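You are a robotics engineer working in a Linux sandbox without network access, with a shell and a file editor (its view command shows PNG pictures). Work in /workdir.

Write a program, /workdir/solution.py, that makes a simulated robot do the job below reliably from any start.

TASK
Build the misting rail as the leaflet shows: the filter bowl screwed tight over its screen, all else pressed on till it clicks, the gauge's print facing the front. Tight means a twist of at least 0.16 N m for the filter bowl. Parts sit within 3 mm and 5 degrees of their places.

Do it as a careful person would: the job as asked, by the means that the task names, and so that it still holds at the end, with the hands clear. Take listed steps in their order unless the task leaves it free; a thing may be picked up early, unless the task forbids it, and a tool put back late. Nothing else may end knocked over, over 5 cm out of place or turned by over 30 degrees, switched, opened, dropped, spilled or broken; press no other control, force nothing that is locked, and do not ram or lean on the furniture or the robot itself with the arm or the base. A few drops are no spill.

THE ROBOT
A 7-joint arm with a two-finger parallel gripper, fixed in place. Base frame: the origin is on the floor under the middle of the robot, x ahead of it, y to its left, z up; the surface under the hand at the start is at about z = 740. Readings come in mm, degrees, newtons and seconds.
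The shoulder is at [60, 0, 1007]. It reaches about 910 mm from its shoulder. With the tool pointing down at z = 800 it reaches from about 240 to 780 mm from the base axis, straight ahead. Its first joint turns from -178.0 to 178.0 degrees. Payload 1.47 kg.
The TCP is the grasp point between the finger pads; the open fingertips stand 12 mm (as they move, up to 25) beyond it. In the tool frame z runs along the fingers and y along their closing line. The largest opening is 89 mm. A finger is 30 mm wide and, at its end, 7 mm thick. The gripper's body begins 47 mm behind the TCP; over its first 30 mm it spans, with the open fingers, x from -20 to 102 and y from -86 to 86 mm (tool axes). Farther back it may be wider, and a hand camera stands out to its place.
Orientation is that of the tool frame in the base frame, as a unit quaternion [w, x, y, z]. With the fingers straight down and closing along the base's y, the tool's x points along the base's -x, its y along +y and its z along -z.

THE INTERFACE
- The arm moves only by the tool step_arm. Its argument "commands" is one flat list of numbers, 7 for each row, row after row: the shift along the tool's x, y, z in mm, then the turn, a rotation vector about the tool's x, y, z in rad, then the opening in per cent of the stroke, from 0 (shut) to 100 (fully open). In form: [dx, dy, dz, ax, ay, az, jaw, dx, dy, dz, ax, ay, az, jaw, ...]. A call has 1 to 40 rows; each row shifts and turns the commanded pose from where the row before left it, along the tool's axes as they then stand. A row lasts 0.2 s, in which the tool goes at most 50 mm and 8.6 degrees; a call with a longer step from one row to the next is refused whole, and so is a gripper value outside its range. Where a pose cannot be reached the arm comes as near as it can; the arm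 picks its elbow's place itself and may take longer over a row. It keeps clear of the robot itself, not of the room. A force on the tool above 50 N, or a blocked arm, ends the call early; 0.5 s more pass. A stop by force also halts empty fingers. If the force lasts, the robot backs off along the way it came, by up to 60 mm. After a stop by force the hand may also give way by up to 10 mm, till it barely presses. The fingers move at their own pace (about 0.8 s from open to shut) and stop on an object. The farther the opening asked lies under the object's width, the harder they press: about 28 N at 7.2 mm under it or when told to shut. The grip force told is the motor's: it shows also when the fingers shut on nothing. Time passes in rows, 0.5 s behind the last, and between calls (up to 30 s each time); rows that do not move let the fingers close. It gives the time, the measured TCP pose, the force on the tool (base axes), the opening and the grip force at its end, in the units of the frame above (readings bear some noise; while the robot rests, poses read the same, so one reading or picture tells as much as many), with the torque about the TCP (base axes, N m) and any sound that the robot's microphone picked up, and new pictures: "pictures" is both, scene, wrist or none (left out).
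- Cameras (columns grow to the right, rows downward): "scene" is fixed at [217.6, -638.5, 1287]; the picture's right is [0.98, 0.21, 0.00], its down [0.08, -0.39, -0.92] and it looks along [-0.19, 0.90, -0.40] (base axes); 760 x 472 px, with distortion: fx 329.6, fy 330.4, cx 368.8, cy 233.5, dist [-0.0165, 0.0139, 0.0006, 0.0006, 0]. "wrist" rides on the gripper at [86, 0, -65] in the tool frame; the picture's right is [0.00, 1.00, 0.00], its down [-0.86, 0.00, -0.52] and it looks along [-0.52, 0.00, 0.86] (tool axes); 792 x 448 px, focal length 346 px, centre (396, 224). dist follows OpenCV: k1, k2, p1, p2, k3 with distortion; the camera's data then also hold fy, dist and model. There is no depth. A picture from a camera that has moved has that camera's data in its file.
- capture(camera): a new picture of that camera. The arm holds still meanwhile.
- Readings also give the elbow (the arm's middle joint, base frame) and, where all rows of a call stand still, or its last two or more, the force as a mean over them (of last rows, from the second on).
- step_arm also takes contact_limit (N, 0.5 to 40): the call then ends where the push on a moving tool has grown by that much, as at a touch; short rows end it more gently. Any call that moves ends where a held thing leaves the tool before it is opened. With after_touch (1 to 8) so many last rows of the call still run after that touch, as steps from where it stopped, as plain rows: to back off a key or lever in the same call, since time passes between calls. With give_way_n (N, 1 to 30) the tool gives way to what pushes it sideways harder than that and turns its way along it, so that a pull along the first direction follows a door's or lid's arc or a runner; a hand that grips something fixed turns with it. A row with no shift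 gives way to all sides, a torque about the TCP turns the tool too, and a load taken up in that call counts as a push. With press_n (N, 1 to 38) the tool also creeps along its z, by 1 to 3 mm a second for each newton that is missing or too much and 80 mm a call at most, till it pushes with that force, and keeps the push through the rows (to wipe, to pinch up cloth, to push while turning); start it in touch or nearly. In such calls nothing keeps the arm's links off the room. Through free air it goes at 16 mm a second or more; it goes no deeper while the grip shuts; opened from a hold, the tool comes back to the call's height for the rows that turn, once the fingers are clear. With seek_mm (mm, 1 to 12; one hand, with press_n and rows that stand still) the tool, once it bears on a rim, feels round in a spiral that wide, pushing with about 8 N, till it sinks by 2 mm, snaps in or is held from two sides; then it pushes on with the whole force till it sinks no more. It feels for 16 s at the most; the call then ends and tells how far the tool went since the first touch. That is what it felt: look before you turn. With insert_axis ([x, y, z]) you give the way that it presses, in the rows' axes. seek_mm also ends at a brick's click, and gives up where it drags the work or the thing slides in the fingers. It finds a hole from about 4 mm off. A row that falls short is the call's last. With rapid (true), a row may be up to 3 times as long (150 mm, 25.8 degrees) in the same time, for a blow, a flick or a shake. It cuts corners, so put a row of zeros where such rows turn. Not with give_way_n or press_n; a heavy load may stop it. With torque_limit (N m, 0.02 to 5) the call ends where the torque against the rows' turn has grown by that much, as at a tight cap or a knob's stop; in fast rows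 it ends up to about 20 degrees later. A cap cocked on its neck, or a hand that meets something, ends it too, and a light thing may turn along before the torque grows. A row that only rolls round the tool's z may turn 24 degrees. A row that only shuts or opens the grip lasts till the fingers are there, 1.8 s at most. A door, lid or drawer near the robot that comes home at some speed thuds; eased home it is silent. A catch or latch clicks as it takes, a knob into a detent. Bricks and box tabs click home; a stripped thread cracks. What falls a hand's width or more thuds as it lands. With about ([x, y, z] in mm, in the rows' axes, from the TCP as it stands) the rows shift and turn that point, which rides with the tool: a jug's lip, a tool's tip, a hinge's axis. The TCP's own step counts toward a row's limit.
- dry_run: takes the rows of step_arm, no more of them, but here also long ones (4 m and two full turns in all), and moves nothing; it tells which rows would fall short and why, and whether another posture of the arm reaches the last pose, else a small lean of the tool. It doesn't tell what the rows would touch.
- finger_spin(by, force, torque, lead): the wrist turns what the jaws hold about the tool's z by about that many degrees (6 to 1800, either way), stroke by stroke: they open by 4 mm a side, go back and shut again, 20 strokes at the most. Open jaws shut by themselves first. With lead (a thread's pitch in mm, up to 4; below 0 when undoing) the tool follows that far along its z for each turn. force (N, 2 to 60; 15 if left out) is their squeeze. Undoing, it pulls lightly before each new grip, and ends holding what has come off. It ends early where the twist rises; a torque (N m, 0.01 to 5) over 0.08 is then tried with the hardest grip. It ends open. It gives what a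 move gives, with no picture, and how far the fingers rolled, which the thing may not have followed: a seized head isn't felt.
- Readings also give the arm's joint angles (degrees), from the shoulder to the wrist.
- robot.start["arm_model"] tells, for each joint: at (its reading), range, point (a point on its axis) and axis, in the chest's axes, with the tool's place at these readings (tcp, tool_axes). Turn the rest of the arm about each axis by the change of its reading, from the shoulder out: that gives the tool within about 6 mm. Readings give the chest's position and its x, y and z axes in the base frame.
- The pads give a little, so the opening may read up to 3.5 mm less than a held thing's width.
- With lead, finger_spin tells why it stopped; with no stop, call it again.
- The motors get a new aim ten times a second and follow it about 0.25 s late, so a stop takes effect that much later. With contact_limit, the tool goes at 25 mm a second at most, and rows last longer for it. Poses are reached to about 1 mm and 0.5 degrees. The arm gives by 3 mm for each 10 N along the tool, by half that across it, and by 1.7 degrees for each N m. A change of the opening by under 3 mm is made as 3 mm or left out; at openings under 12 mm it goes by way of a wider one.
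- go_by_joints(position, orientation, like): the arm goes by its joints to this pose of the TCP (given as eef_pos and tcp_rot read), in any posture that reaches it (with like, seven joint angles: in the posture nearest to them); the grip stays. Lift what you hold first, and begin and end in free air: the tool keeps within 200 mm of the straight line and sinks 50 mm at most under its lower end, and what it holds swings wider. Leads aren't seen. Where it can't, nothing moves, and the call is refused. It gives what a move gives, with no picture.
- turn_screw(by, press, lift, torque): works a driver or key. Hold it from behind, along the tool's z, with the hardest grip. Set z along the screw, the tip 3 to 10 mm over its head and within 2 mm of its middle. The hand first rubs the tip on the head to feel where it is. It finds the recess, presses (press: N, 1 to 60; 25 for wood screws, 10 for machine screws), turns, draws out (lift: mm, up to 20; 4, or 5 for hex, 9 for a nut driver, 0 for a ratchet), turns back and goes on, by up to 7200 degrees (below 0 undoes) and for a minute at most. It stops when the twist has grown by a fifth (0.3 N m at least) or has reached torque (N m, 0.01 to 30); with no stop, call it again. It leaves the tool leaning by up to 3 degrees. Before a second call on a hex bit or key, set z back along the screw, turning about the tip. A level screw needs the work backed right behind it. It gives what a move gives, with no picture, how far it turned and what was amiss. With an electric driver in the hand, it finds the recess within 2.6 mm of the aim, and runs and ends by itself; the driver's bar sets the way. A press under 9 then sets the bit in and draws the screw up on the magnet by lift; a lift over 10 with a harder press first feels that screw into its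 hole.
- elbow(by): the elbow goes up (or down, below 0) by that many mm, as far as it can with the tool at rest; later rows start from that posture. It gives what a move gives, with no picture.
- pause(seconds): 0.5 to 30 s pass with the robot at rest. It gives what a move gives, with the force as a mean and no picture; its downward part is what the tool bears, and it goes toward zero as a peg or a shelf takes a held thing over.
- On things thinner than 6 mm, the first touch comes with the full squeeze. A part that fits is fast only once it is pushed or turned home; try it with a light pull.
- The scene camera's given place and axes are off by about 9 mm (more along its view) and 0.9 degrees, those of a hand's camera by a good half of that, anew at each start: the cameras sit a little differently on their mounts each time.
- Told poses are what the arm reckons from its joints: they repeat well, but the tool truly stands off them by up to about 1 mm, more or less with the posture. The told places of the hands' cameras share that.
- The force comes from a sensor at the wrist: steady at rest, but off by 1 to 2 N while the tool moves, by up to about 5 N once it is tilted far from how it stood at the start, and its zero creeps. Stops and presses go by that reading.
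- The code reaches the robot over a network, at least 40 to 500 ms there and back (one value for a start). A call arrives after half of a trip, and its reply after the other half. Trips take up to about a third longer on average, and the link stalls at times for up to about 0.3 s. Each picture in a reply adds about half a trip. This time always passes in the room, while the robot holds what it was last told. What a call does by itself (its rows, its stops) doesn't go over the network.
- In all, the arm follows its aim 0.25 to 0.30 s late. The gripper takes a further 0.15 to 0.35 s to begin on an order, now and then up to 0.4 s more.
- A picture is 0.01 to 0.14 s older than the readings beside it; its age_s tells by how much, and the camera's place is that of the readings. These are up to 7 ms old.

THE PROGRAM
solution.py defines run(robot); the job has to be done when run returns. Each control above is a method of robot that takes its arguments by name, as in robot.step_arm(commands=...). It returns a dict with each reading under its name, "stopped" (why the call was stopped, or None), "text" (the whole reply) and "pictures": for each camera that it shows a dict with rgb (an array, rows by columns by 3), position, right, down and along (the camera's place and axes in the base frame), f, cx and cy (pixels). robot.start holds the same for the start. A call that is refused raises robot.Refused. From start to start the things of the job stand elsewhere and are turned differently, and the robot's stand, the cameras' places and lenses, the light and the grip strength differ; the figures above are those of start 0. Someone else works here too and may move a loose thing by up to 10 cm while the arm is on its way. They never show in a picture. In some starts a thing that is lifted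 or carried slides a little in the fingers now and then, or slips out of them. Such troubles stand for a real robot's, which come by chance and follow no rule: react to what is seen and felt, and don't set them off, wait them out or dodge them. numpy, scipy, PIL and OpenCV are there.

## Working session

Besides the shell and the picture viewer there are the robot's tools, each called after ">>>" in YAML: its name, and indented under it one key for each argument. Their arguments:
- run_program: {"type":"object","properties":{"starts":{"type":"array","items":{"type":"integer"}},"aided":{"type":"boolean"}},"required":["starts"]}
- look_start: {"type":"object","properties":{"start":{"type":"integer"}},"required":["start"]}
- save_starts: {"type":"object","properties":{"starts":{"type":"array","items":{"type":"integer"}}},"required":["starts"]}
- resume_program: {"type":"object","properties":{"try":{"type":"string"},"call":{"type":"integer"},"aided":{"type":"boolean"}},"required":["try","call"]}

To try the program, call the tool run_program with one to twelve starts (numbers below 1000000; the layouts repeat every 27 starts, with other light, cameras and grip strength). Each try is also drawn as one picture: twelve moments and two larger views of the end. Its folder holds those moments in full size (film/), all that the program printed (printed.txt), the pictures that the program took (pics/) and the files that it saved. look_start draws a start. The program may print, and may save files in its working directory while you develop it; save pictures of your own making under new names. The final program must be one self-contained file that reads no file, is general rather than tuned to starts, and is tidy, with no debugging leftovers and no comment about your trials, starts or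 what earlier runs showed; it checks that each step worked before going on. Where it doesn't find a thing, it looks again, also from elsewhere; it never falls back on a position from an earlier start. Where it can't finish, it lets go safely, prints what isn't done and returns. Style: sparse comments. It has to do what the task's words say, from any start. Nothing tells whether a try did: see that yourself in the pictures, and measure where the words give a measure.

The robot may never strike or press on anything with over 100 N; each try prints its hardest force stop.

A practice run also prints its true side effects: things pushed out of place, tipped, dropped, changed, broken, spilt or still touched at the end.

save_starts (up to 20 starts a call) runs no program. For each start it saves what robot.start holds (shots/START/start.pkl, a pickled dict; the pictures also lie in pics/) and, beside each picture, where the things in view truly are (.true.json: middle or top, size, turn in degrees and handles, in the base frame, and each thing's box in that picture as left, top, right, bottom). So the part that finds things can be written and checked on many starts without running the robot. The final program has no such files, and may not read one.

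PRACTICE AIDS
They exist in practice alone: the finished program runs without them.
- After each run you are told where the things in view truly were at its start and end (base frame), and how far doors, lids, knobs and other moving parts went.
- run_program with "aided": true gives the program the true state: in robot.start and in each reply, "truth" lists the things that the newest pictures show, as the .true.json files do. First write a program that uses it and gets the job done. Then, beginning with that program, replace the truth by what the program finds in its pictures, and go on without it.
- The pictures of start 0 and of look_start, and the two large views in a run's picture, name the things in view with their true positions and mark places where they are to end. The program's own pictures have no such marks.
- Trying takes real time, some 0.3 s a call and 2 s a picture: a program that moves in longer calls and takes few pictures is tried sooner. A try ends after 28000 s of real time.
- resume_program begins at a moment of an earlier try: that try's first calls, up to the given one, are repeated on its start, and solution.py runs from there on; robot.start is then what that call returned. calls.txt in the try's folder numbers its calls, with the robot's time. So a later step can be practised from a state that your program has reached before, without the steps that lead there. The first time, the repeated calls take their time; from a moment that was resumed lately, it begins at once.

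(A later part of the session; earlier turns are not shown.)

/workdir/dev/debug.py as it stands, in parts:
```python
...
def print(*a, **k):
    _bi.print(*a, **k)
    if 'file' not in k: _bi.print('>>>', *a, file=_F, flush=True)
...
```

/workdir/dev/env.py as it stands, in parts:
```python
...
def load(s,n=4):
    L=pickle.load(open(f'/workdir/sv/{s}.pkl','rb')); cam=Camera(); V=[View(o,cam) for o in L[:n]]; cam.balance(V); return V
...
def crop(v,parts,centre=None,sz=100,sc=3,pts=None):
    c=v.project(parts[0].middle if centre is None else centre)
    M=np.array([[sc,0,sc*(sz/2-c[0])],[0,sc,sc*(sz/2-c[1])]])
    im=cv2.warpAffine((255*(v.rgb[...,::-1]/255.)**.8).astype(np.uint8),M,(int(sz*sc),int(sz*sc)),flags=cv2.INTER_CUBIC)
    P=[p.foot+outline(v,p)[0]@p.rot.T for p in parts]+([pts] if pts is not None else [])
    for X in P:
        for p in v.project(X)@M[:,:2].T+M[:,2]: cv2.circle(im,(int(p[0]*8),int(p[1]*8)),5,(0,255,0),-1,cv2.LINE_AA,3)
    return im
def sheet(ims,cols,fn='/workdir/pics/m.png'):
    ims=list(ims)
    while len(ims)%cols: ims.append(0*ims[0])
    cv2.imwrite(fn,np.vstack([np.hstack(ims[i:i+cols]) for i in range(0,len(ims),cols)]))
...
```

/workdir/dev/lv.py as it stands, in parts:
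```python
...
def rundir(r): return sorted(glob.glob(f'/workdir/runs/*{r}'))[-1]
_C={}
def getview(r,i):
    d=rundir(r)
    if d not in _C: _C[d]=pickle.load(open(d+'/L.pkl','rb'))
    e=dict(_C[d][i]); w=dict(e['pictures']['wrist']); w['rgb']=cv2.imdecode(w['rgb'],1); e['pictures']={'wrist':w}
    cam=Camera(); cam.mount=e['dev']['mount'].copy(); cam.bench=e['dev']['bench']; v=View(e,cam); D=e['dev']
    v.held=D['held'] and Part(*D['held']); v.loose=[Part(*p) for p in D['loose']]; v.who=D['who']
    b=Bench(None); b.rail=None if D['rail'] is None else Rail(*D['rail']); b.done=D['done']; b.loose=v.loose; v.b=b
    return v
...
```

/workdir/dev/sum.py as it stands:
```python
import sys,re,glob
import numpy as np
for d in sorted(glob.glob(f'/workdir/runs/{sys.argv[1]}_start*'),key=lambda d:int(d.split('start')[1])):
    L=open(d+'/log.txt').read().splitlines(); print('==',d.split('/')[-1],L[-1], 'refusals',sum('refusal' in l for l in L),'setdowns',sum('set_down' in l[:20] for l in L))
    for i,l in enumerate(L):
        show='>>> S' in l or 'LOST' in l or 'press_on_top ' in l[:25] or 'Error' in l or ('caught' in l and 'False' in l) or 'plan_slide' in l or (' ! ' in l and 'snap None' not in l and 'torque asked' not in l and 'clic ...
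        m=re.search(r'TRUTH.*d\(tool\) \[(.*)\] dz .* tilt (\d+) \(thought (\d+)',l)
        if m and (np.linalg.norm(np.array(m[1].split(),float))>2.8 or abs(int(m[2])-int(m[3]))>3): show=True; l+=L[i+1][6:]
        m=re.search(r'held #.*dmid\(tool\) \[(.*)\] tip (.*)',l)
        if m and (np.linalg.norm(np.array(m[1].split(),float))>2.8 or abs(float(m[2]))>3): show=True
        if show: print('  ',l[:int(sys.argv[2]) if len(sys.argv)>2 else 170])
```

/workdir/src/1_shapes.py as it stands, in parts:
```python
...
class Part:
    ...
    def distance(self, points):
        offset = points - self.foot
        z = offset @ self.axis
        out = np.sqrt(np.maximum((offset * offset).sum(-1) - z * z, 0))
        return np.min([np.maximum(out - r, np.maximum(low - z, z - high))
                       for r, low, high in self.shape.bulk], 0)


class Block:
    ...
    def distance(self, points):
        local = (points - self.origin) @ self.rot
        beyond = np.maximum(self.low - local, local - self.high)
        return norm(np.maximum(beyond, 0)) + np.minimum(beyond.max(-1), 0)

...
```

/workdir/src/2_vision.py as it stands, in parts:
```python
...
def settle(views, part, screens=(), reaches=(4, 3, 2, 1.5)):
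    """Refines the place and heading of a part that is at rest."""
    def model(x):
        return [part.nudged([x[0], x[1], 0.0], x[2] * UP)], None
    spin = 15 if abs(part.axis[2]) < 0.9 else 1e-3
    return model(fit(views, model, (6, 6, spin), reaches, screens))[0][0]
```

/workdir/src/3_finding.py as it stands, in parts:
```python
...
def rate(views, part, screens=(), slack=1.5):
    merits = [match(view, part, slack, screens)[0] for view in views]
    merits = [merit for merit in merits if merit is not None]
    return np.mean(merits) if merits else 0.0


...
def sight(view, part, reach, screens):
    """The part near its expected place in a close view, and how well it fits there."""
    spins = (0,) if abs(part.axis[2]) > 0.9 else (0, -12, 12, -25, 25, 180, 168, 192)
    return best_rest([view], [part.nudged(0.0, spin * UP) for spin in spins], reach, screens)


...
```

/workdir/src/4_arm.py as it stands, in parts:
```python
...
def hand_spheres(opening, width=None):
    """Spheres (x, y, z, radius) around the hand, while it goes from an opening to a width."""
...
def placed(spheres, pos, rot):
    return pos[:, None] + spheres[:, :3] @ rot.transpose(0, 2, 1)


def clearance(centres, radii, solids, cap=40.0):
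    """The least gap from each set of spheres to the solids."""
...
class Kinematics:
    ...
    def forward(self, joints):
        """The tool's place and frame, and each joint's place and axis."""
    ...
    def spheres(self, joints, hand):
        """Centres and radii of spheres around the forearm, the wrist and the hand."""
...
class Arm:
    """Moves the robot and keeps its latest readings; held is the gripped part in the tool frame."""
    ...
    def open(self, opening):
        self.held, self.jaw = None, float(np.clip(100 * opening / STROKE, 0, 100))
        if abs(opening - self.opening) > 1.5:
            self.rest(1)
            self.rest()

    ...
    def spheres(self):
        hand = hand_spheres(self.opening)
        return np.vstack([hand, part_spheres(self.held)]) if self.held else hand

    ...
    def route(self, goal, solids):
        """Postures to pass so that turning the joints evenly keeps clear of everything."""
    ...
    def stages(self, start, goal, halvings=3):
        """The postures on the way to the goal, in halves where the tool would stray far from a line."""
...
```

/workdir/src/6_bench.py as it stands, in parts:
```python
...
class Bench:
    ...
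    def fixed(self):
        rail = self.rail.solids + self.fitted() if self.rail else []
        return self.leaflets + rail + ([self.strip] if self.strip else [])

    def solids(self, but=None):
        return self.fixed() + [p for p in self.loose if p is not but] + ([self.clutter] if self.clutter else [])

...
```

>>> run_program:
  starts: [0,1,7,8,9,10]
  aided: true

```text
start 0: the program ran to its end; ended at 1137 s after 587 calls; force stops 0; side effects: none; picture: runs/026_start0/film.png
truly, at the start (base frame, mm): mist manifold middle [560.0, 332.0, 768.0], turned -37.0 degrees; filter screen middle [288.0, 344.0, 757.0], turned -18.0 degrees; filter bowl middle [469.0, 578.0, 759.0], turned 60.0 degrees; valve wheel middle [285.0, 566.0, 753.0], turned -153.0 degrees; pressure gauge middle [387.0, 263.0, 755.0], turned 53.0 degrees; long riser middle [489.0, 235.0, 808.0], turned -74.0 degrees; blue nozzle middle [619.0, 71.0, 750.0], turned 152.0 degrees; short riser middle [525.0, 108.0, 788.0], turned -74.0 degrees; orange nozzle middle [659.0, 23.0, 750.0], turned 17.0 degrees; short riser middle [513.0, 151.0, 788.0], turned -74.0 degrees; orange nozzle middle [837.0, 147.0, 750.0], turned 123.0 degrees; long riser middle [501.0, 193.0, 808.0], turned -74.0 degrees; blue nozzle middle [557.0, -14.0, 750.0], turned -85.0 degrees; blue seedling pot middle [154.0, 522.0, 787.0], turned 54.0 degrees; pink seedling pot middle [214.0, 603.0, 787.0], turned 36.0 degrees; sight cap middle [55.0, 564.0, 765.0], turned -45.0 degrees
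truly, at the end (base frame, mm): mist manifold middle [560.0, 332.0, 768.0], turned -37.0 degrees; filter screen middle [454.0, 409.0, 801.0], turned -24.0 degrees; filter bowl middle [454.0, 410.0, 804.0], turned -136.0 degrees; valve wheel middle [498.0, 378.0, 789.0], turned -156.0 degrees; pressure gauge middle [542.0, 345.0, 791.0], turned -36.0 degrees; long riser middle [582.0, 315.0, 830.0], turned -72.0 degrees; blue nozzle middle [684.0, 240.0, 885.0], turned 169.0 degrees; short riser middle [616.0, 290.0, 810.0], turned -59.0 degrees; orange nozzle middle [616.0, 290.0, 845.0], turned -147.0 degrees; short riser middle [650.0, 265.0, 810.0], turned -82.0 degrees; orange nozzle middle [650.0, 265.0, 845.0], turned -105.0 degrees; long riser middle [684.0, 240.0, 830.0], turned -72.0 degrees; blue nozzle middle [582.0, 315.0, 885.0], turned -115.0 degrees
Setback: the blue nozzle left the fingers.
The misting rail is built.

start 1: the program ran to its end; ended at 1023 s after 595 calls; force stops 0; side effects: none; picture: runs/026_start1/film.png
truly, at the start (base frame, mm): mist manifold middle [617.0, 322.0, 768.0], turned -109.0 degrees; filter screen middle [493.0, 547.0, 757.0], turned -119.0 degrees; filter bowl middle [689.0, 584.0, 767.0], turned -68.0 degrees; valve wheel middle [461.0, 608.0, 753.0], turned 117.0 degrees; pressure gauge middle [420.0, 382.0, 755.0], turned -50.0 degrees; long riser middle [478.0, 307.0, 808.0], turned -94.0 degrees; blue nozzle middle [409.0, -14.0, 750.0], turned -22.0 degrees; short riser middle [469.0, 175.0, 788.0], turned -94.0 degrees; orange nozzle middle [471.0, 67.0, 750.0], turned -71.0 degrees; short riser middle [472.0, 219.0, 788.0], turned -94.0 degrees; orange nozzle middle [632.0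, 102.0, 750.0], turned 35.0 degrees; long riser middle [475.0, 263.0, 808.0], turned -94.0 degrees; blue nozzle middle [394.0, 210.0, 750.0], turned 177.0 degrees; peg strip middle [473.0, 241.0, 753.0], turned -94.0 degrees
truly, at the end (base frame, mm): mist manifold middle [591.0, 275.0, 768.0], turned -108.0 degrees; filter screen middle [632.0, 400.0, 801.0], turned -130.0 degrees; filter bowl middle [632.0, 400.0, 804.0], turned 36.0 degrees; valve wheel middle [615.0, 348.0, 789.0], turned 99.0 degrees; pressure gauge middle [598.0, 295.0, 791.0], turned -108.0 degrees; long riser middle [544.0, 128.0, 830.0], turned -122.0 degrees; blue nozzle middle [544.0, 128.0, 885.0], turned -58.0 degrees; short riser middle [570.0, 208.0, 810.0], turned -92.0 degrees; orange nozzle middle [557.0, 168.0, 845.0], turned -109.0 degrees; short riser middle [557.0, 168.0, 810.0], turned -101.0 degrees; orange nozzle middle [570.0, 208.0, 845.0], turned 154.0 degrees; long riser middle [583.0, 248.0, 830.0], turned -102.0 degrees; blue nozzle middle [583.0, 248.0, 885.0], turned 112.0 degrees
Setback: the filter bowl is not where it was seen.
The misting rail is built.

start 7: the program ran to its end; ended at 895 s after 522 calls; force stops 0; side effects: none; picture: runs/026_start7/film.png
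truly, at the start (base frame, mm): mist manifold middle [707.0, 145.0, 768.0], turned 87.0 degrees; filter screen middle [539.0, 467.0, 757.0], turned 24.0 degrees; filter bowl middle [724.0, 391.0, 759.0], turned 137.0 degrees; valve wheel middle [607.0, 248.0, 753.0], turned -103.0 degrees; pressure gauge middle [482.0, 376.0, 755.0], turned 90.0 degrees; long riser middle [478.0, 286.0, 808.0], turned -97.0 degrees; blue nozzle middle [566.0, 151.0, 750.0], turned 101.0 degrees; short riser middle [463.0, 155.0, 788.0], turned -97.0 degrees; orange nozzle middle [492.0, -22.0, 750.0], turned -45.0 degrees; short riser middle [468.0, 199.0, 788.0], turned -97.0 degrees; orange nozzle middle [535.0, 91.0, 750.0], turned 24.0 degrees; long riser middle [473.0, 242.0, 808.0], turned -97.0 degrees; blue nozzle middle [549.0, -68.0, 750.0], turned -137.0 degrees
truly, at the end (base frame, mm): mist manifold middle [707.0, 145.0, 768.0], turned 87.0 degrees; filter screen middle [700.0, 13.0, 801.0], turned -32.0 degrees; filter bowl middle [700.0, 13.0, 804.0], turned 0.0 degrees; valve wheel middle [703.0, 68.0, 789.0], turned -96.0 degrees; pressure gauge middle [706.0, 123.0, 791.0], turned 87.0 degrees; long riser middle [708.0, 173.0, 830.0], turned -120.0 degrees; blue nozzle middle [708.0, 173.0, 885.0], turned -162.0 degrees; short riser middle [710.0, 215.0, 810.0], turned -100.0 degrees; orange nozzle middle [712.0, 257.0, 845.0], turned 170.0 degrees; short riser middle [712.0, 257.0, 810.0], turned -78.0 degrees; orange nozzle middle [710.0, 215.0, 845.0], turned -173.0 degrees; long riser middle [714.0, 299.0, 830.0], turned -99.0 degrees; blue nozzle middle [714.0, 298.0, 885.0], turned -152.0 degrees
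The misting rail is built.

start 8: the program ran to its end; ended at 1133 s after 568 calls; force stops 0; side effects: none; picture: runs/026_start8/film.png
truly, at the start (base frame, mm): mist manifold middle [271.0, 536.0, 768.0], turned 177.0 degrees; filter screen middle [-46.0, 526.0, 757.0], turned -94.0 degrees; filter bowl middle [-9.0, 656.0, 759.0], turned 101.0 degrees; valve wheel middle [87.0, 637.0, 753.0], turned 78.0 degrees; pressure gauge middle [-12.0, 388.0, 755.0], turned 14.0 degrees; long riser middle [179.0, 371.0, 808.0], turned -4.0 degrees; blue nozzle middle [482.0, 433.0, 750.0], turned -97.0 degrees; short riser middle [311.0, 362.0, 788.0], turned -4.0 degrees; orange nozzle middle [524.0, 617.0, 750.0], turned -156.0 degrees; short riser middle [267.0, 365.0, 788.0], turned -4.0 degrees; orange nozzle middle [469.0, 374.0, 750.0], turned 78.0 degrees; long riser middle [223.0, 368.0, 808.0], turned -4.0 degrees; blue nozzle middle [544.0, 478.0, 750.0], turned -108.0 degrees; peg strip middle [245.0, 366.0, 753.0], turned -4.0 degrees; blue seedling pot middle [-210.0, 428.0, 787.0], turned 99.0 degrees; pink seedling pot middle [-225.0, 528.0, 787.0], turned 81.0 degrees
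truly, at the end (base frame, mm): mist manifold middle [271.0, 536.0, 768.0], turned 176.0 degrees; filter screen middle [403.0, 527.0, 801.0], turned -138.0 degrees; filter bowl middle [403.0, 527.0, 804.0], turned -111.0 degrees; valve wheel middle [348.0, 531.0, 789.0], turned 75.0 degrees; pressure gauge middle [293.0, 534.0, 791.0], turned 176.0 degrees; long riser middle [243.0, 537.0, 830.0], turned -7.0 degrees; blue nozzle middle [243.0, 537.0, 885.0], turned -32.0 degrees; short riser middle [202.0, 540.0, 810.0], turned 12.0 degrees; orange nozzle middle [160.0, 543.0, 845.0], turned -152.0 degrees; short riser middle [160.0, 543.0, 810.0], turned -17.0 degrees; orange nozzle middle [202.0, 540.0, 845.0], turned -103.0 degrees; long riser middle [118.0, 546.0, 830.0], turned 13.0 degrees; blue nozzle middle [118.0, 546.0, 885.0], turned 166.0 degrees
The misting rail is built.

start 9: the program ran to its end; ended at 1275 s after 754 calls; force stops 0; side effects: none; picture: runs/026_start9/film.png
truly, at the start (base frame, mm): mist manifold middle [719.0, 123.0, 768.0], turned 116.0 degrees; filter screen middle [559.0, 482.0, 757.0], turned -60.0 degrees; filter bowl middle [775.0, 439.0, 759.0], turned -172.0 degrees; valve wheel middle [700.0, 507.0, 753.0], turned -13.0 degrees; pressure gauge middle [645.0, 378.0, 755.0], turned 58.0 degrees; long riser middle [530.0, 282.0, 808.0], turned -84.0 degrees; blue nozzle middle [495.0, -42.0, 750.0], turned -141.0 degrees; short riser middle [544.0, 151.0, 788.0], turned -84.0 degrees; orange nozzle middle [571.0, -48.0, 750.0], turned -15.0 degrees; short riser middle [540.0, 195.0, 788.0], turned -84.0 degrees; orange nozzle middle [629.0, -132.0, 750.0], turned -161.0 degrees; long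 riser middle [535.0, 238.0, 808.0], turned -84.0 degrees; blue nozzle middle [509.0, -96.0, 750.0], turned -120.0 degrees; pale slat middle [723.0, -395.0, 747.0], turned 1.0 degrees
truly, at the end (base frame, mm): mist manifold middle [702.0, 121.0, 768.0], turned 116.0 degrees; filter screen middle [758.0, 1.0, 801.0], turned -103.0 degrees; filter bowl middle [759.0, 2.0, 804.0], turned -70.0 degrees; valve wheel middle [735.0, 51.0, 789.0], turned -118.0 degrees; pressure gauge middle [712.0, 101.0, 791.0], turned 116.0 degrees; long riser middle [690.0, 146.0, 830.0], turned -99.0 degrees; blue nozzle middle [690.0, 146.0, 885.0], turned -165.0 degrees; short riser middle [672.0, 184.0, 810.0], turned -89.0 degrees; orange nozzle middle [672.0, 184.0, 845.0], turned -164.0 degrees; short riser middle [653.0, 222.0, 810.0], turned -88.0 degrees; orange nozzle middle [653.0, 222.0, 845.0], turned 116.0 degrees; long riser middle [635.0, 259.0, 830.0], turned -89.0 degrees; blue nozzle middle [635.0, 259.0, 885.0], turned -121.0 degrees
Setback: the blue nozzle does not go onto its place.
The misting rail is built.

start 10: the program ran to its end; ended at 1103 s after 586 calls; force stops 0; side effects: none; picture: runs/026_start10/film.png
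truly, at the start (base frame, mm): mist manifold middle [757.0, 119.0, 768.0], turned -79.0 degrees; filter screen middle [577.0, 408.0, 757.0], turned 154.0 degrees; filter bowl middle [732.0, 355.0, 759.0], turned 28.0 degrees; valve wheel middle [639.0, 342.0, 753.0], turned 73.0 degrees; pressure gauge middle [588.0, 270.0, 755.0], turned 31.0 degrees; long riser middle [611.0, 117.0, 808.0], turned -87.0 degrees; blue nozzle middle [860.0, -111.0, 750.0], turned 179.0 degrees; short riser middle [617.0, -15.0, 788.0], turned -87.0 degrees; orange nozzle middle [629.0, -116.0, 750.0], turned -148.0 degrees; short riser middle [615.0, 29.0, 788.0], turned -87.0 degrees; orange nozzle middle [540.0, -25.0, 750.0], turned -44.0 degrees; long riser middle [613.0, 73.0, 808.0], turned -87.0 degrees; blue nozzle middle [711.0, -100.0, 750.0], turned 35.0 degrees; peg strip middle [614.0, 51.0, 753.0], turned -87.0 degrees
truly, at the end (base frame, mm): mist manifold middle [706.0, 123.0, 768.0], turned -79.0 degrees; filter screen middle [680.0, 252.0, 801.0], turned 136.0 degrees; filter bowl middle [681.0, 252.0, 804.0], turned -164.0 degrees; valve wheel middle [691.0, 198.0, 789.0], turned 93.0 degrees; pressure gauge middle [702.0, 144.0, 791.0], turned -79.0 degrees; long riser middle [711.0, 95.0, 830.0], turned -97.0 degrees; blue nozzle middle [735.0, -29.0, 885.0], turned -109.0 degrees; short riser middle [719.0, 54.0, 810.0], turned -78.0 degrees; orange nozzle middle [719.0, 54.0, 845.0], turned -168.0 degrees; short riser middle [727.0, 13.0, 810.0], turned -118.0 degrees; orange nozzle middle [727.0, 12.0, 845.0], turned -169.0 degrees; long riser middle [735.0, -29.0, 830.0], turned -98.0 degrees; blue nozzle middle [711.0, 95.0, 885.0], turned 141.0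 degrees
Setback: the filter screen is not where it was seen.
The misting rail is built.
```

```bash
cd /workdir; python3 dev/sum.py 026 150; grep -h "LANDED.*nozzle" runs/026_*/log.txt | cut -c16-80 | paste - - 
```

```text
== 026_start0 [1137] END done 12 cpu 64 refusals 1 setdowns 4
   [624] caught  -> False z 788.0 
   [912]    ! None stopped in row 8: the held thing left the tool; the commanded pose is now the measured one
   [912]   LOST blue nozzle from [619.7  71.1 770. ] at [619.7  71.5 815.3] ['take', 'rise', '_g', 'glide', 'send', '_c', 'call'] 0, -13.9, 27.6, -131.2]
   >>> Setback: the blue nozzle left the fingers.
== 026_start1 [1023] END done 12 cpu 62 refusals 2 setdowns 3
   [83] plan_slide (696.00) -> ([-25. -60.   0.] () .)  
   >>> Setback: the filter bowl is not where it was seen.
== 026_start7 [895] END done 12 cpu 52 refusals 2 setdowns 2
   [662]   TRUTH #44 orange nozzle d(tool) [ 3.3 -0.8 -1.4] dz 3.6 tilt 0 (thought 0) lean 60  held #44 m0.59 dmid(tool) [-0.8  0.6 -0.7] tip -0.0
   [665]   TRUTH #45 orange nozzle d(tool) [ 4.3 -0.9 -0. ] dz 3.7 tilt 0 (thought 0) lean 60  held #45 m0.60 dmid(tool) [-0.  -0.5 -0. ] tip -0.0
== 026_start8 [1132] END done 12 cpu 48 refusals 7 setdowns 3
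== 026_start9 [1275] END done 12 cpu 52 refusals 3 setdowns 3
   [88] plan_slide (696.00) -> ([-20.   0.   0.] () .)  
   [982] caught  -> False z 878.3 
   [998] caught  -> False z 882.1 
   [1014] caught  -> False z 882.1 
   [1030] caught  -> False z 882.3 
   [1046] caught  -> False z 882.3 
   [1059] caught  -> False z 883.1 
   [1075] caught  -> False z 882.3 
   [1093] caught  -> False z 882.0 
   [1109] caught  -> False z 882.3 
   [1125] caught  -> False z 882.9 
   [1141] caught  -> False z 882.2 
   [1157] caught  -> False z 882.9 
   [1173] caught  -> False z 882.1 
   >>> Setback: the blue nozzle does not go onto its place.
== 026_start10 [1103] END done 12 cpu 59 refusals 4 setdowns 2
   [98] plan_slide (696.00) -> ([-55.  10.   0.] () .)  
   >>> Setback: the filter screen is not where it was seen.
   [252]   held #28 m0.56 dmid(tool) [-3.3  0.3  0.8] tip -0.5
orange nozzle lean 76 err x -0.2 y -0.2 z -0.4	orange nozzle lean 60 err x 0.4 y -0.4 z 0.8
 blue nozzle lean 60 err x 0.4 y 1.0 z 0.6	 blue nozzle lean 75 err x 0.1 y -0.1 z -0.1
orange nozzle lean 75 err x 0.1 y -0.1 z 0.9	orange nozzle lean 75 err x -0.0 y 0.1 z -0.2
blue nozzle lean 90 err x -0.0 y -0.1 z -0.0	 blue nozzle lean 75 err x -0.2 y 0.2 z -0.6
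orange nozzle lean 60 err x 0.2 y -0.2 z 0.5	orange nozzle lean 60 err x 0.8 y -0.0 z 1.4
 blue nozzle lean 90 err x 0.2 y 0.0 z -0.3	 blue nozzle lean -30 err x 1.4 y 1.0 z -0.3
orange nozzle lean 60 err x -0.4 y 0.4 z -3.7	orange nozzle lean 60 err x -0.1 y -0.0 z -1.7
blue nozzle lean 75 err x 0.0 y 0.4 z 0.2	blue nozzle lean 75 err x 0.9 y 0.2 z 1.3
orange nozzle lean 60 err x -0.1 y 0.1 z -0.5	orange nozzle lean 90 err x -0.2 y -0.2 z -0.4
 blue nozzle lean 75 err x 0.1 y 0.2 z -0.7	 blue nozzle lean 75 err x 0.5 y 0.2 z -0.0
orange nozzle lean 60 err x 0.1 y 0.2 z -1.0	orange nozzle lean 75 err x 0.2 y 0.3 z -0.3
blue nozzle lean 75 err x 0.1 y 0.2 z -0.6	 blue nozzle lean 75 err x 0.1 y 0.3 z -1.0
```

```bash
cd /workdir; awk -F'[][]' '$2>940 && $2<1035' runs/026_start9/log.txt | cut -c1-170; echo; grep -B7 -A3 "Setback" runs/026_start10/log.txt | cut -c1-170;  grep -B3 -A4 "Setback" runs/026_start1/log.txt | cut -c1-170; grep -A12 "plan_slide" runs/026_start1/log.txt | cut -c1-170
```

```text
[941]   refusal go_by_joints it found no way there; nothing moved [-21.2  10.4   4.7 133.5  24.9  34.8  83.5] [  4.2   4.7  19.4 136.1  -2.9 -35.5   0.3]
[958]   TRUTH #53 blue nozzle d(tool) [ 0.3  0.5 -0.2] dz 0.3 tilt 0 (thought 0) lean 75
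[958]   held #53 m0.61 dmid(tool) [-0.8 -0.7 -0.9] tip -0.0
[961]   TRUTH #54 blue nozzle d(tool) [1.7 0.7 1.5] dz 1.3 tilt 0 (thought 0) lean 75
[961]   held #54 m0.61 dmid(tool) [-0.  -0.3 -0.1] tip -0.0
[961] sight_support  -> ([-1.4 -0.4  0. ] .)  
[969]   feel True left [ 0.5  0.3 14.5] F [-2.5  4.7  2.3]
[972]   bear 5: moved [-0.2 -0.1 -1.8] F [0.4 0.5 4.6] 2s
[973]   bear 0: moved [0.2 0.1 0.1] F [-0.   0.3  0.9] 1s
[982] caught  -> False z 878.3 
[990]   feel True left [-0.8 -0.8 17.9] F [-2.3  4.4  2.1]
[992]   bear 5: moved [ 0.3  0.1 -0.2] F [-1.5 -0.6  4.2] 1s
[993]   bear 0: moved [0.  0.  0.2] F [-0.1  0.   0.7] 1s
[998] caught  -> False z 882.1 
[1006]   feel True left [-0.6 -0.1 17.2] F [-2.5  4.1  1.6]
[1008]   bear 5: moved [ 0.1  0.1 -0.1] F [-1.2 -0.8  4.2] 1s
[1009]   bear 0: moved [-0.9 -0.6  0.1] F [-0.  -0.4 -0.2] 1s
[1014] caught  -> False z 882.1 
[1022]   feel True left [ 0.2  0.1 17.9] F [-2.6  4.   2.1]
[1024]   bear 5: moved [ 0.1  0.1 -0.2] F [-1.  -0.8  4.2] 1s
[1025]   bear 0: moved [-0.7 -0.5  0.1] F [0.1 0.1 0.7] 1s
[1030] caught  -> False z 882.3 

[117]   shut 42.0
[125]   bear 0: moved [0.  0.1 0. ] F [-0.6 -1.9  0.7] 4s
[131]   bear 0: moved [0.  0.  0.2] F [ 0.9 -2.3  0.4] 4s
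[137]   bear 0: moved [0.1 0.1 0. ] F [ 1.1 -2.2  0.5] 4s
[153] locate_rail () -> None [707.5 119.4 280.6] 
[153] plan (filter screen@[576.7 407.5 740. ] filter screen@[682.6 252.1 784. ] ()) -> (hold(0,w19,c0.5) . . None)  
[160] sight  -> (0.00 None) #21 
>>> Setback: the filter screen is not where it was seen.
[180] adopt  -> None [] 
[180] plan (filter screen@[579.7 469.6 740. ] filter screen@[682.6 252.1 784. ] ()) -> (hold(0,w19,c0.5) . . None)  
[186] sight  -> (0.55 filter screen@[580.1 469.3 740. ]) #25 
[190] plan (filter bowl@[689.4 584.5 740. ] filter bowl@[634.1 399.9 777. ] ()) -> (hold(45,w38,c0.4) . . filter bowl@[516. 408. 740.])  
[199] sight  -> (0.38 filter bowl@[685.8 588.  740. ]) #23 
[206]   feel True left [ 0.5  0.3 16.6] F [-0.1  0.1 -0.1]
>>> Setback: the filter bowl is not where it was seen.
[222] adopt  -> None [] 6s
[222] plan (filter bowl@[740.4 565.8 759.3]/[-0.85, 0.53, 0.0] filter bowl@[634.1 399.9 777. ] ()) -> (hold(skew -120,w54,c5.0) . . filter bowl@[487.1 448.9 759.3]/[-0.71
[222] plan (long riser@[478.4 307.2 755. ] None (.)) -> (hold(0,w16,c1.9) . . long riser@[396. 276. 740.])  
[239] sight  -> (0.74 long riser@[478.7 307.2 755. ]) #27 
[83] plan_slide (696.00) -> ([-25. -60.   0.] () .)  
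[99]   shut 42.1
[111]   bear 0: moved [0.2 0.1 0.1] F [-0.4  1.6  0.2] 7s
[124]   bear 0: moved [0.  0.2 0. ] F [ 0.5 -0.9  0.7] 11s
[134]   bear 0: moved [0. 0. 0.] F [-0.  -1.4 -0.1] 8s
[146] locate_rail () -> None [592.2 271.5 251.9] 
[146] plan (filter screen@[494.1 546.9 740. ] filter screen@[634.1 399.9 784. ] ()) -> (hold(0,w19,c0.5) . . None)  
[154] sight  -> (0.58 filter screen@[494.  546.5 740. ]) #21 
[162]   shut 17.6
[168]   TRUTH #22 filter screen d(tool) [-1.8  0.9 -0.1] dz 0.1 tilt 0 (thought 0) lean -0
[168]   held #22 m0.44 dmid(tool) [-0.6 -0.  -0.7] tip -0.0
[168] sight_support  -> ([-0.3  0.1  0. ] .)  
[175]   feel True left [-0.6  1.  18.1] F [-0.3 -0.2 -0.1]
```

```bash
cd /workdir; cat > /tmp/a1.py <<'E'
__name__='x'
exec(open('/workdir/dev/lv.py').read())
ims=[]
v=getview('026_start1',23)
p=[q for q in v.loose if q.kind=='filter bowl'][0]
m,s=sight(v,p,14,v.b.fixed()); print(m,s.foot,p.foot)
q=settle([v],p); print(q.foot,rate([v],q),rate([v],p))
ims=[crop(v,[],p.middle,sz=130,sc=4),crop(v,[s],p.middle,sz=130,sc=4),crop(v,[q],p.middle,sz=130,sc=4)]
sheet(ims,3)
E
python3 /tmp/a1.py
```

```text
0.37533260488854886 [685.79 587.96 740.  ] [689.36 584.54 740.  ]
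[688.57 585.1  740.  ] 0.35065493487004973 0.3482777416933913
```

View /workdir/pics/m.png

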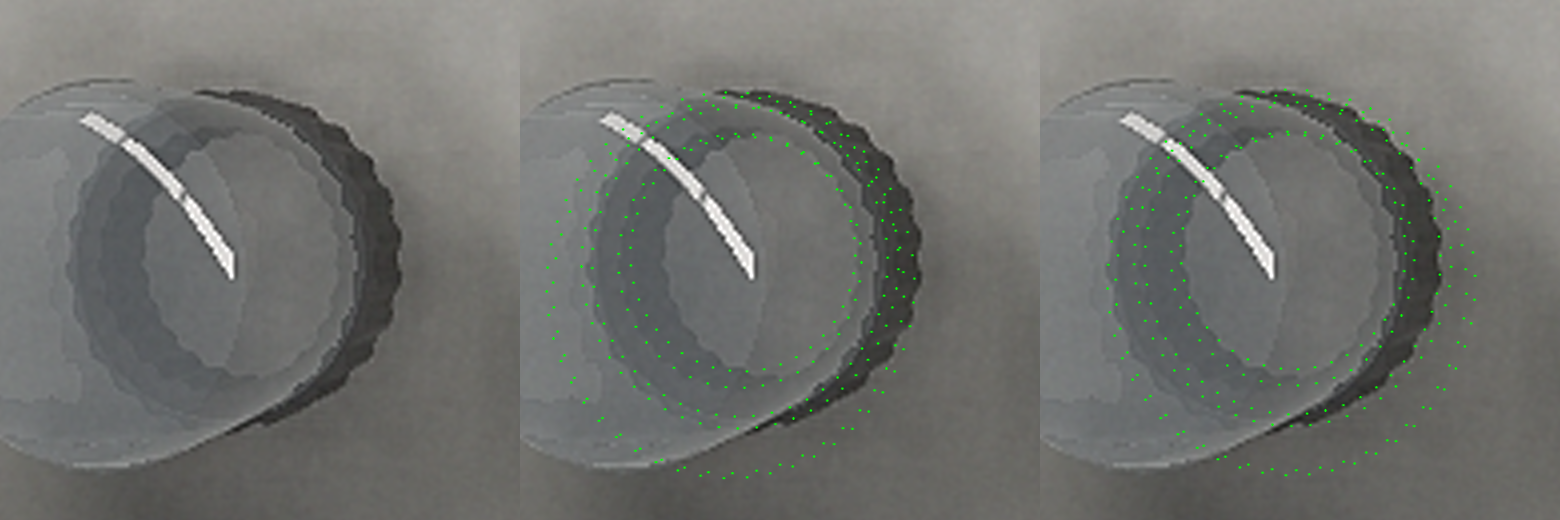

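```bash
cd /workdir; python3 dev/lv.py 026_start1 f 21 22 23 24 25 26; awk -F'[][]' '$2>176 && $2<210' runs/026_start1/log.txt | cut -c1-220; grep -n "" runs/026_start1/calls.txt | awk '$0 ~ /18[5-9]\.|19[0-9]\.|20[0-6]\./' | cut -c1-160 | head -20
```

```text
[181]   bear 5: moved [ -0.2  -0.7 -10.8] F [-0.6 -0.8  4.6] 6s
[181]   press from depth allowance 4.8
[183]   bear 9: moved [ 0.  -0.1  0. ] F [-2.1 -0.9  8.8] 2s
[186]   LANDED filter screen lean -0 err x -1.8 y 0.9 z 1.1
[186]   bear 0.5: moved [0. 0. 0.] F [ 1.6  0.8 -0.2] 0s
[190] plan (filter bowl@[689.4 584.5 740. ] filter bowl@[634.1 399.9 777. ] ()) -> (hold(45,w38,c0.4) . . filter bowl@[516. 408. 740.])  
[199] sight  -> (0.38 filter bowl@[685.8 588.  740. ]) #23 
[206]   feel True left [ 0.5  0.3 16.6] F [-0.1  0.1 -0.1]
108:108 185.7 s step_arm
109:109 186.9 s step_arm
110:110 187.9 s step_arm
111:111 190.3 s step_arm
112:112 192.1 s go_by_joints
113:113 195.5 s go_by_joints
114:114 196.7 s step_arm
115:115 197.8 s step_arm
116:116 198.8 s step_arm
117:117 200.5 s step_arm
118:118 201.9 s step_arm
119:119 203.3 s step_arm
120:120 205.2 s step_arm
121:121 206.2 s step_arm
```

View /workdir/pics/m.png

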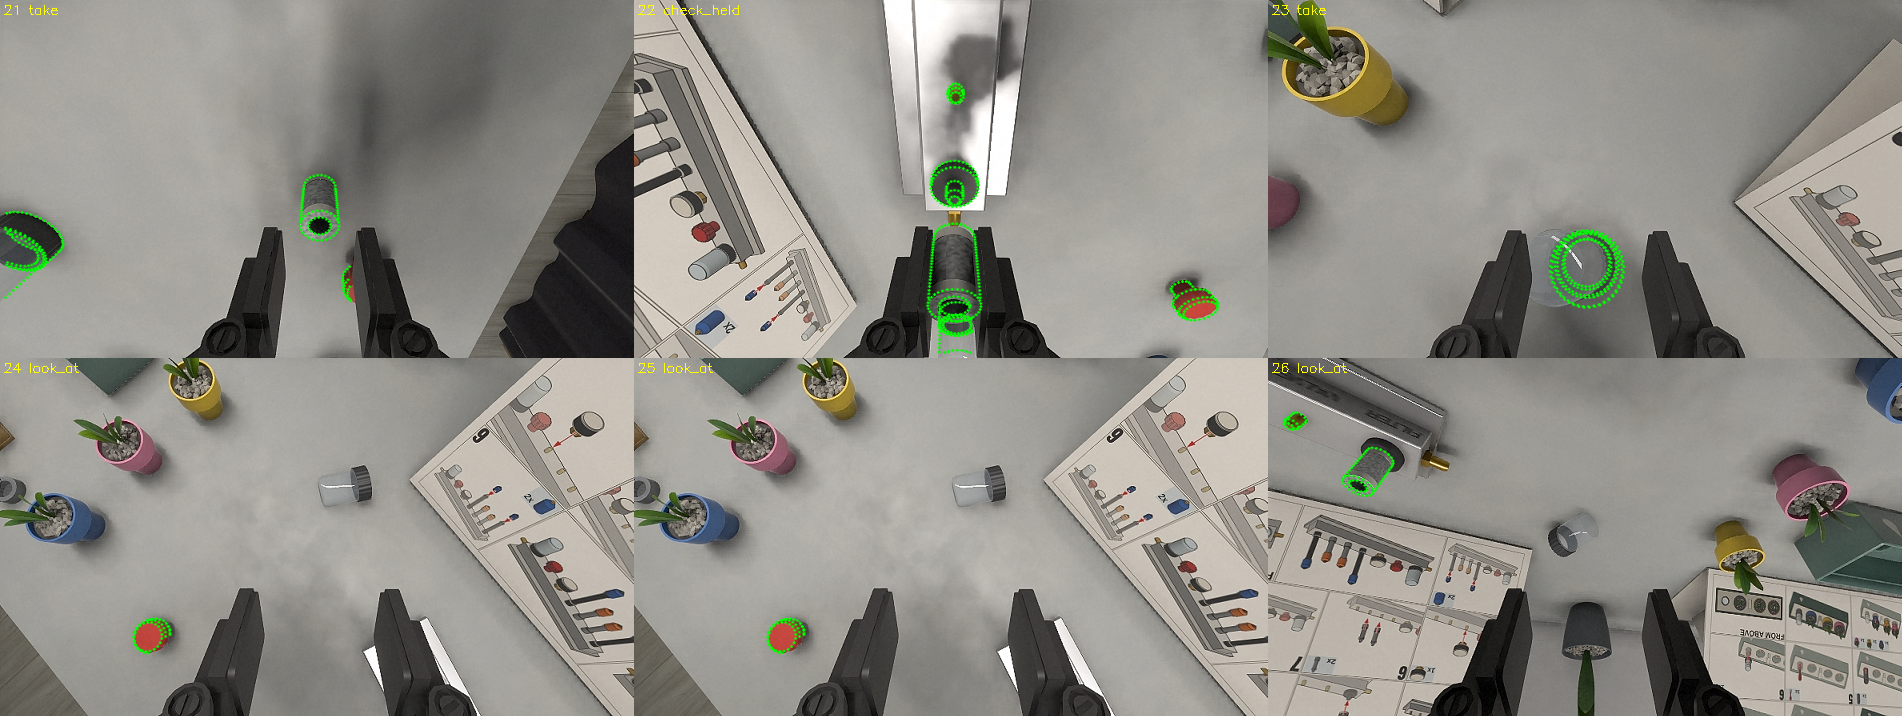

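```bash
cd /workdir; cat > /tmp/a1.py <<'E'
__name__='x'
exec(open('/workdir/dev/lv.py').read())
v=getview('026_start1',23)
p=[q for q in v.loose if q.kind=='filter bowl'][0]
print(v.tool_pos,v.tool_rot,v.opening)
h=hand_spheres(v.opening); c=placed(h,v.tool_pos[None],v.tool_rot[None])[0]
print((p.distance(c)-h[:,3]).min(), (c[:,2]-h[:,3]).min())
e=_C[rundir('026_start1')][23]; print([ (t['name'],t['centre'],t.get('tilt')) for t in e['truth'] if 'bowl' in t['name']])
e=_C[rundir('026_start1')][21]; print([ (t['name'],t['centre'],t.get('tilt')) for t in e['truth'] if 'bowl' in t['name']])
v=getview('026_start1',22); print(v.tool_pos,v.tool_rot)
for i in (21,22,23): print(_C[rundir('026_start1')][i]['joint angles'])
E
python3 /tmp/a1.py; ls runs/026_start1/film | head -20
```

```text
[681.8 578.9 821.3] [[ 0.54  0.64  0.54]
 [ 0.45 -0.77  0.46]
 [ 0.71 -0.   -0.7 ]] 50.0
5.4372460540934675 794.8597973697129
[('filter bowl', [684.0, 591.0, 771.0], 18)]
[('filter bowl', [689.0, 584.0, 767.0], 0)]
[634.3 400.1 860.6] [[-0.31 -0.95  0.  ]
 [-0.95  0.31  0.  ]
 [-0.   -0.   -1.  ]]
[52.0, 57.7, -0.8, 54.1, 0.7, 68.3, 141.4]
[35.2, 56.2, -0.7, 49.7, 0.5, 73.9, 142.6]
[44.3, 68.9, -2.5, 54.2, -3.4, 11.8, 7.2]
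00_0s.png
01_37s.png
02_86s.png
03_110s.png
04_156s.png
05_217s.png
06_306s.png
07_473s.png
08_650s.png
09_761s.png
10_889s.png
11_1023s.png
```

```bash
cd /workdir; cat dev/t7.py | head -30; ls shots | head -3; sed -n 108,118p runs/026_start1/calls.txt; ls runs/026_start1
```

```text
exec(open('/workdir/dev/env.py').read())
st=pickle.load(open('/workdir/shots/0/start.pkl','rb')); kin=Kinematics(st)
class NoClutter:
    def __init__(s,L): s.L=L
    def distance(s,p): return np.min([b.distance(p) for b in s.L]+[np.full(p.shape[:-1],99.)],0)
def world(s):
    b=Bench(kin); b.rail=trail(s); cl=[]
    for t in TR[s]:
        if t['name'] in SHAPES:
            p=tpart(t)
            if 'gauge' in p.kind: p.rot=turn(t['yaw']*UP)
            b.loose.append(p)
        elif 'leaflet' in t['name']:
            R=turn(t['yaw']*UP); b.leaflets.append(Block(np.array([*t['centre'][:2],740.])-96*R[:,1],R@turn([-27.,0,0]),(-215,-8,0),(215,12,300)))
        elif 'strip' in t['name']: b.strip=Block(np.array([*t['centre'][:2],740.]),turn(t['yaw']*UP),(-92,-27,0),(92,27,27))
        elif 'manifold' not in t['name']: h=np.array(t['size'])/2; cl.append(Block(np.array(t['centre'],float),turn(t['yaw']*UP),-h,h))
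    if b.strip is None:
        R=[p.foot for p in b.loose if 'riser' in p.kind]; c=np.mean(R,0); d=max((a-c for a in R),key=norm)
        b.strip=Block(np.array([*c[:2],740.]),turn(bearing(d)*UP),(-92,-27,0),(92,27,27))
    b.clutter=NoClutter(cl)
    corners=[b.rail.plate.corners(),b.strip.corners()]+[p.middle+25*heading(np.arange(0.,360,45)) for p in b.loose]
    b.border=ConvexHull(np.vstack(corners)[:,:2]).equations
    g=np.array([[x,y,740.] for x in range(-500,900,12) for y in range(-500,900,12)]); b.spots=g[b.inland(g)>12]
    return b
def hname(h): return 'skew' if h.skew else str(int(round(h.lean)))
def play(s):
    b=world(s); out=[]; t0=time.time()
    def fetch(part,seat,keep=(),depth=0):
        txt=f"{part.kind[:6]}@{kin.radius(part.foot):.0f}"
        for k in range(8):
0
1
10
108 185.7 s step_arm
109 186.9 s step_arm
110 187.9 s step_arm
111 190.3 s step_arm
112 192.1 s go_by_joints
113 195.5 s go_by_joints
114 196.7 s step_arm
115 197.8 s step_arm
116 198.8 s step_arm
117 200.5 s step_arm
118 201.9 s step_arm
L.pkl
calls.txt
film
film.png
log.txt
pics
printed.txt
solution.py
```

```bash
cd /workdir; cat > /tmp/a1.py <<'E'
__name__='x'
exec(open('/workdir/dev/lv.py').read())
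st=pickle.load(open('/workdir/shots/1/start.pkl','rb'))
class R: start=st
arm=Arm(R)
L=_C.get(0)
v=getview('026_start1',23); L=_C[rundir('026_start1')]
p=[q for q in v.loose if q.kind=='filter bowl'][0]
arm.joints=np.array(L[22]['joint angles']); arm.opening=30
goal=np.array(L[23]['joint angles'])
for op in (30,50):
  arm.opening=op
  way=[arm.joints]+arm.route(goal,v.b.solids())
  print(np.array(way))
  for a,b in zip(way,way[1:]):
    for s in arm.stages(a,b):
      pos=arm.kin.forward(s)[0]; c,r=arm.kin.spheres(s,arm.spheres())
      print(np.column_stack([pos,clearance(c,r,[p]),(c[...,2]-r).min(1)])[[0,5,9,11,12,13,14]])
E
python3 /tmp/a1.py
```

```text
[[ 35.2   56.2   -0.7   49.7    0.5   73.9  142.6 ]
 [ 35.16  56.24  -0.7   43.1    0.49  80.46 142.62]
 [ 44.3   68.9   -2.5   54.2   -3.4   11.8    7.2 ]]
[[634.54 399.89 860.59  40.   836.12]
 [634.98 400.19 874.88  40.   850.4 ]
 [634.97 400.19 886.31  40.   861.84]
 [634.86 400.11 892.02  40.   867.55]
 [634.77 400.05 894.88  40.   870.41]
 [634.67 399.97 897.74  40.   873.26]
 [634.54 399.89 900.59  40.   876.12]]
[[634.54 399.89 900.59  40.   876.12]
 [674.42 468.92 857.74  40.   827.95]
 [688.68 521.38 835.74  21.07 801.57]
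 [689.27 545.86 828.38  11.16 794.71]
 [687.87 557.51 825.52   6.76 793.1 ]
 [685.34 568.69 823.17   2.84 792.71]
 [681.67 579.36 821.3   -0.54 793.45]]
[[ 35.2   56.2   -0.7   49.7    0.5   73.9  142.6 ]
 [ 43.89  55.59  -1.24  51.7   -3.18  27.58   5.62]
 [ 44.3   68.9   -2.5   54.2   -3.4   11.8    7.2 ]]
[[634.54 399.89 860.59  40.   838.07]
 [666.43 465.52 889.48  40.   858.88]
 [680.68 517.85 924.86  40.   888.74]
 [683.43 543.19 946.02  40.   911.06]
 [683.64 555.53 957.34  40.   924.32]
 [683.06 567.6  969.12  40.   938.96]
 [681.67 579.36 981.3   40.   954.84]]
[[681.67 579.36 981.3   40.   954.84]
 [685.23 582.49 924.11  40.   897.64]
 [685.23 582.49 878.28  40.   851.81]
 [684.27 581.66 855.42  34.95 828.95]
 [683.56 581.03 844.02  23.55 817.55]
 [682.7  580.26 832.65  12.19 806.18]
 [681.67 579.36 821.3    5.01 794.84]]
```

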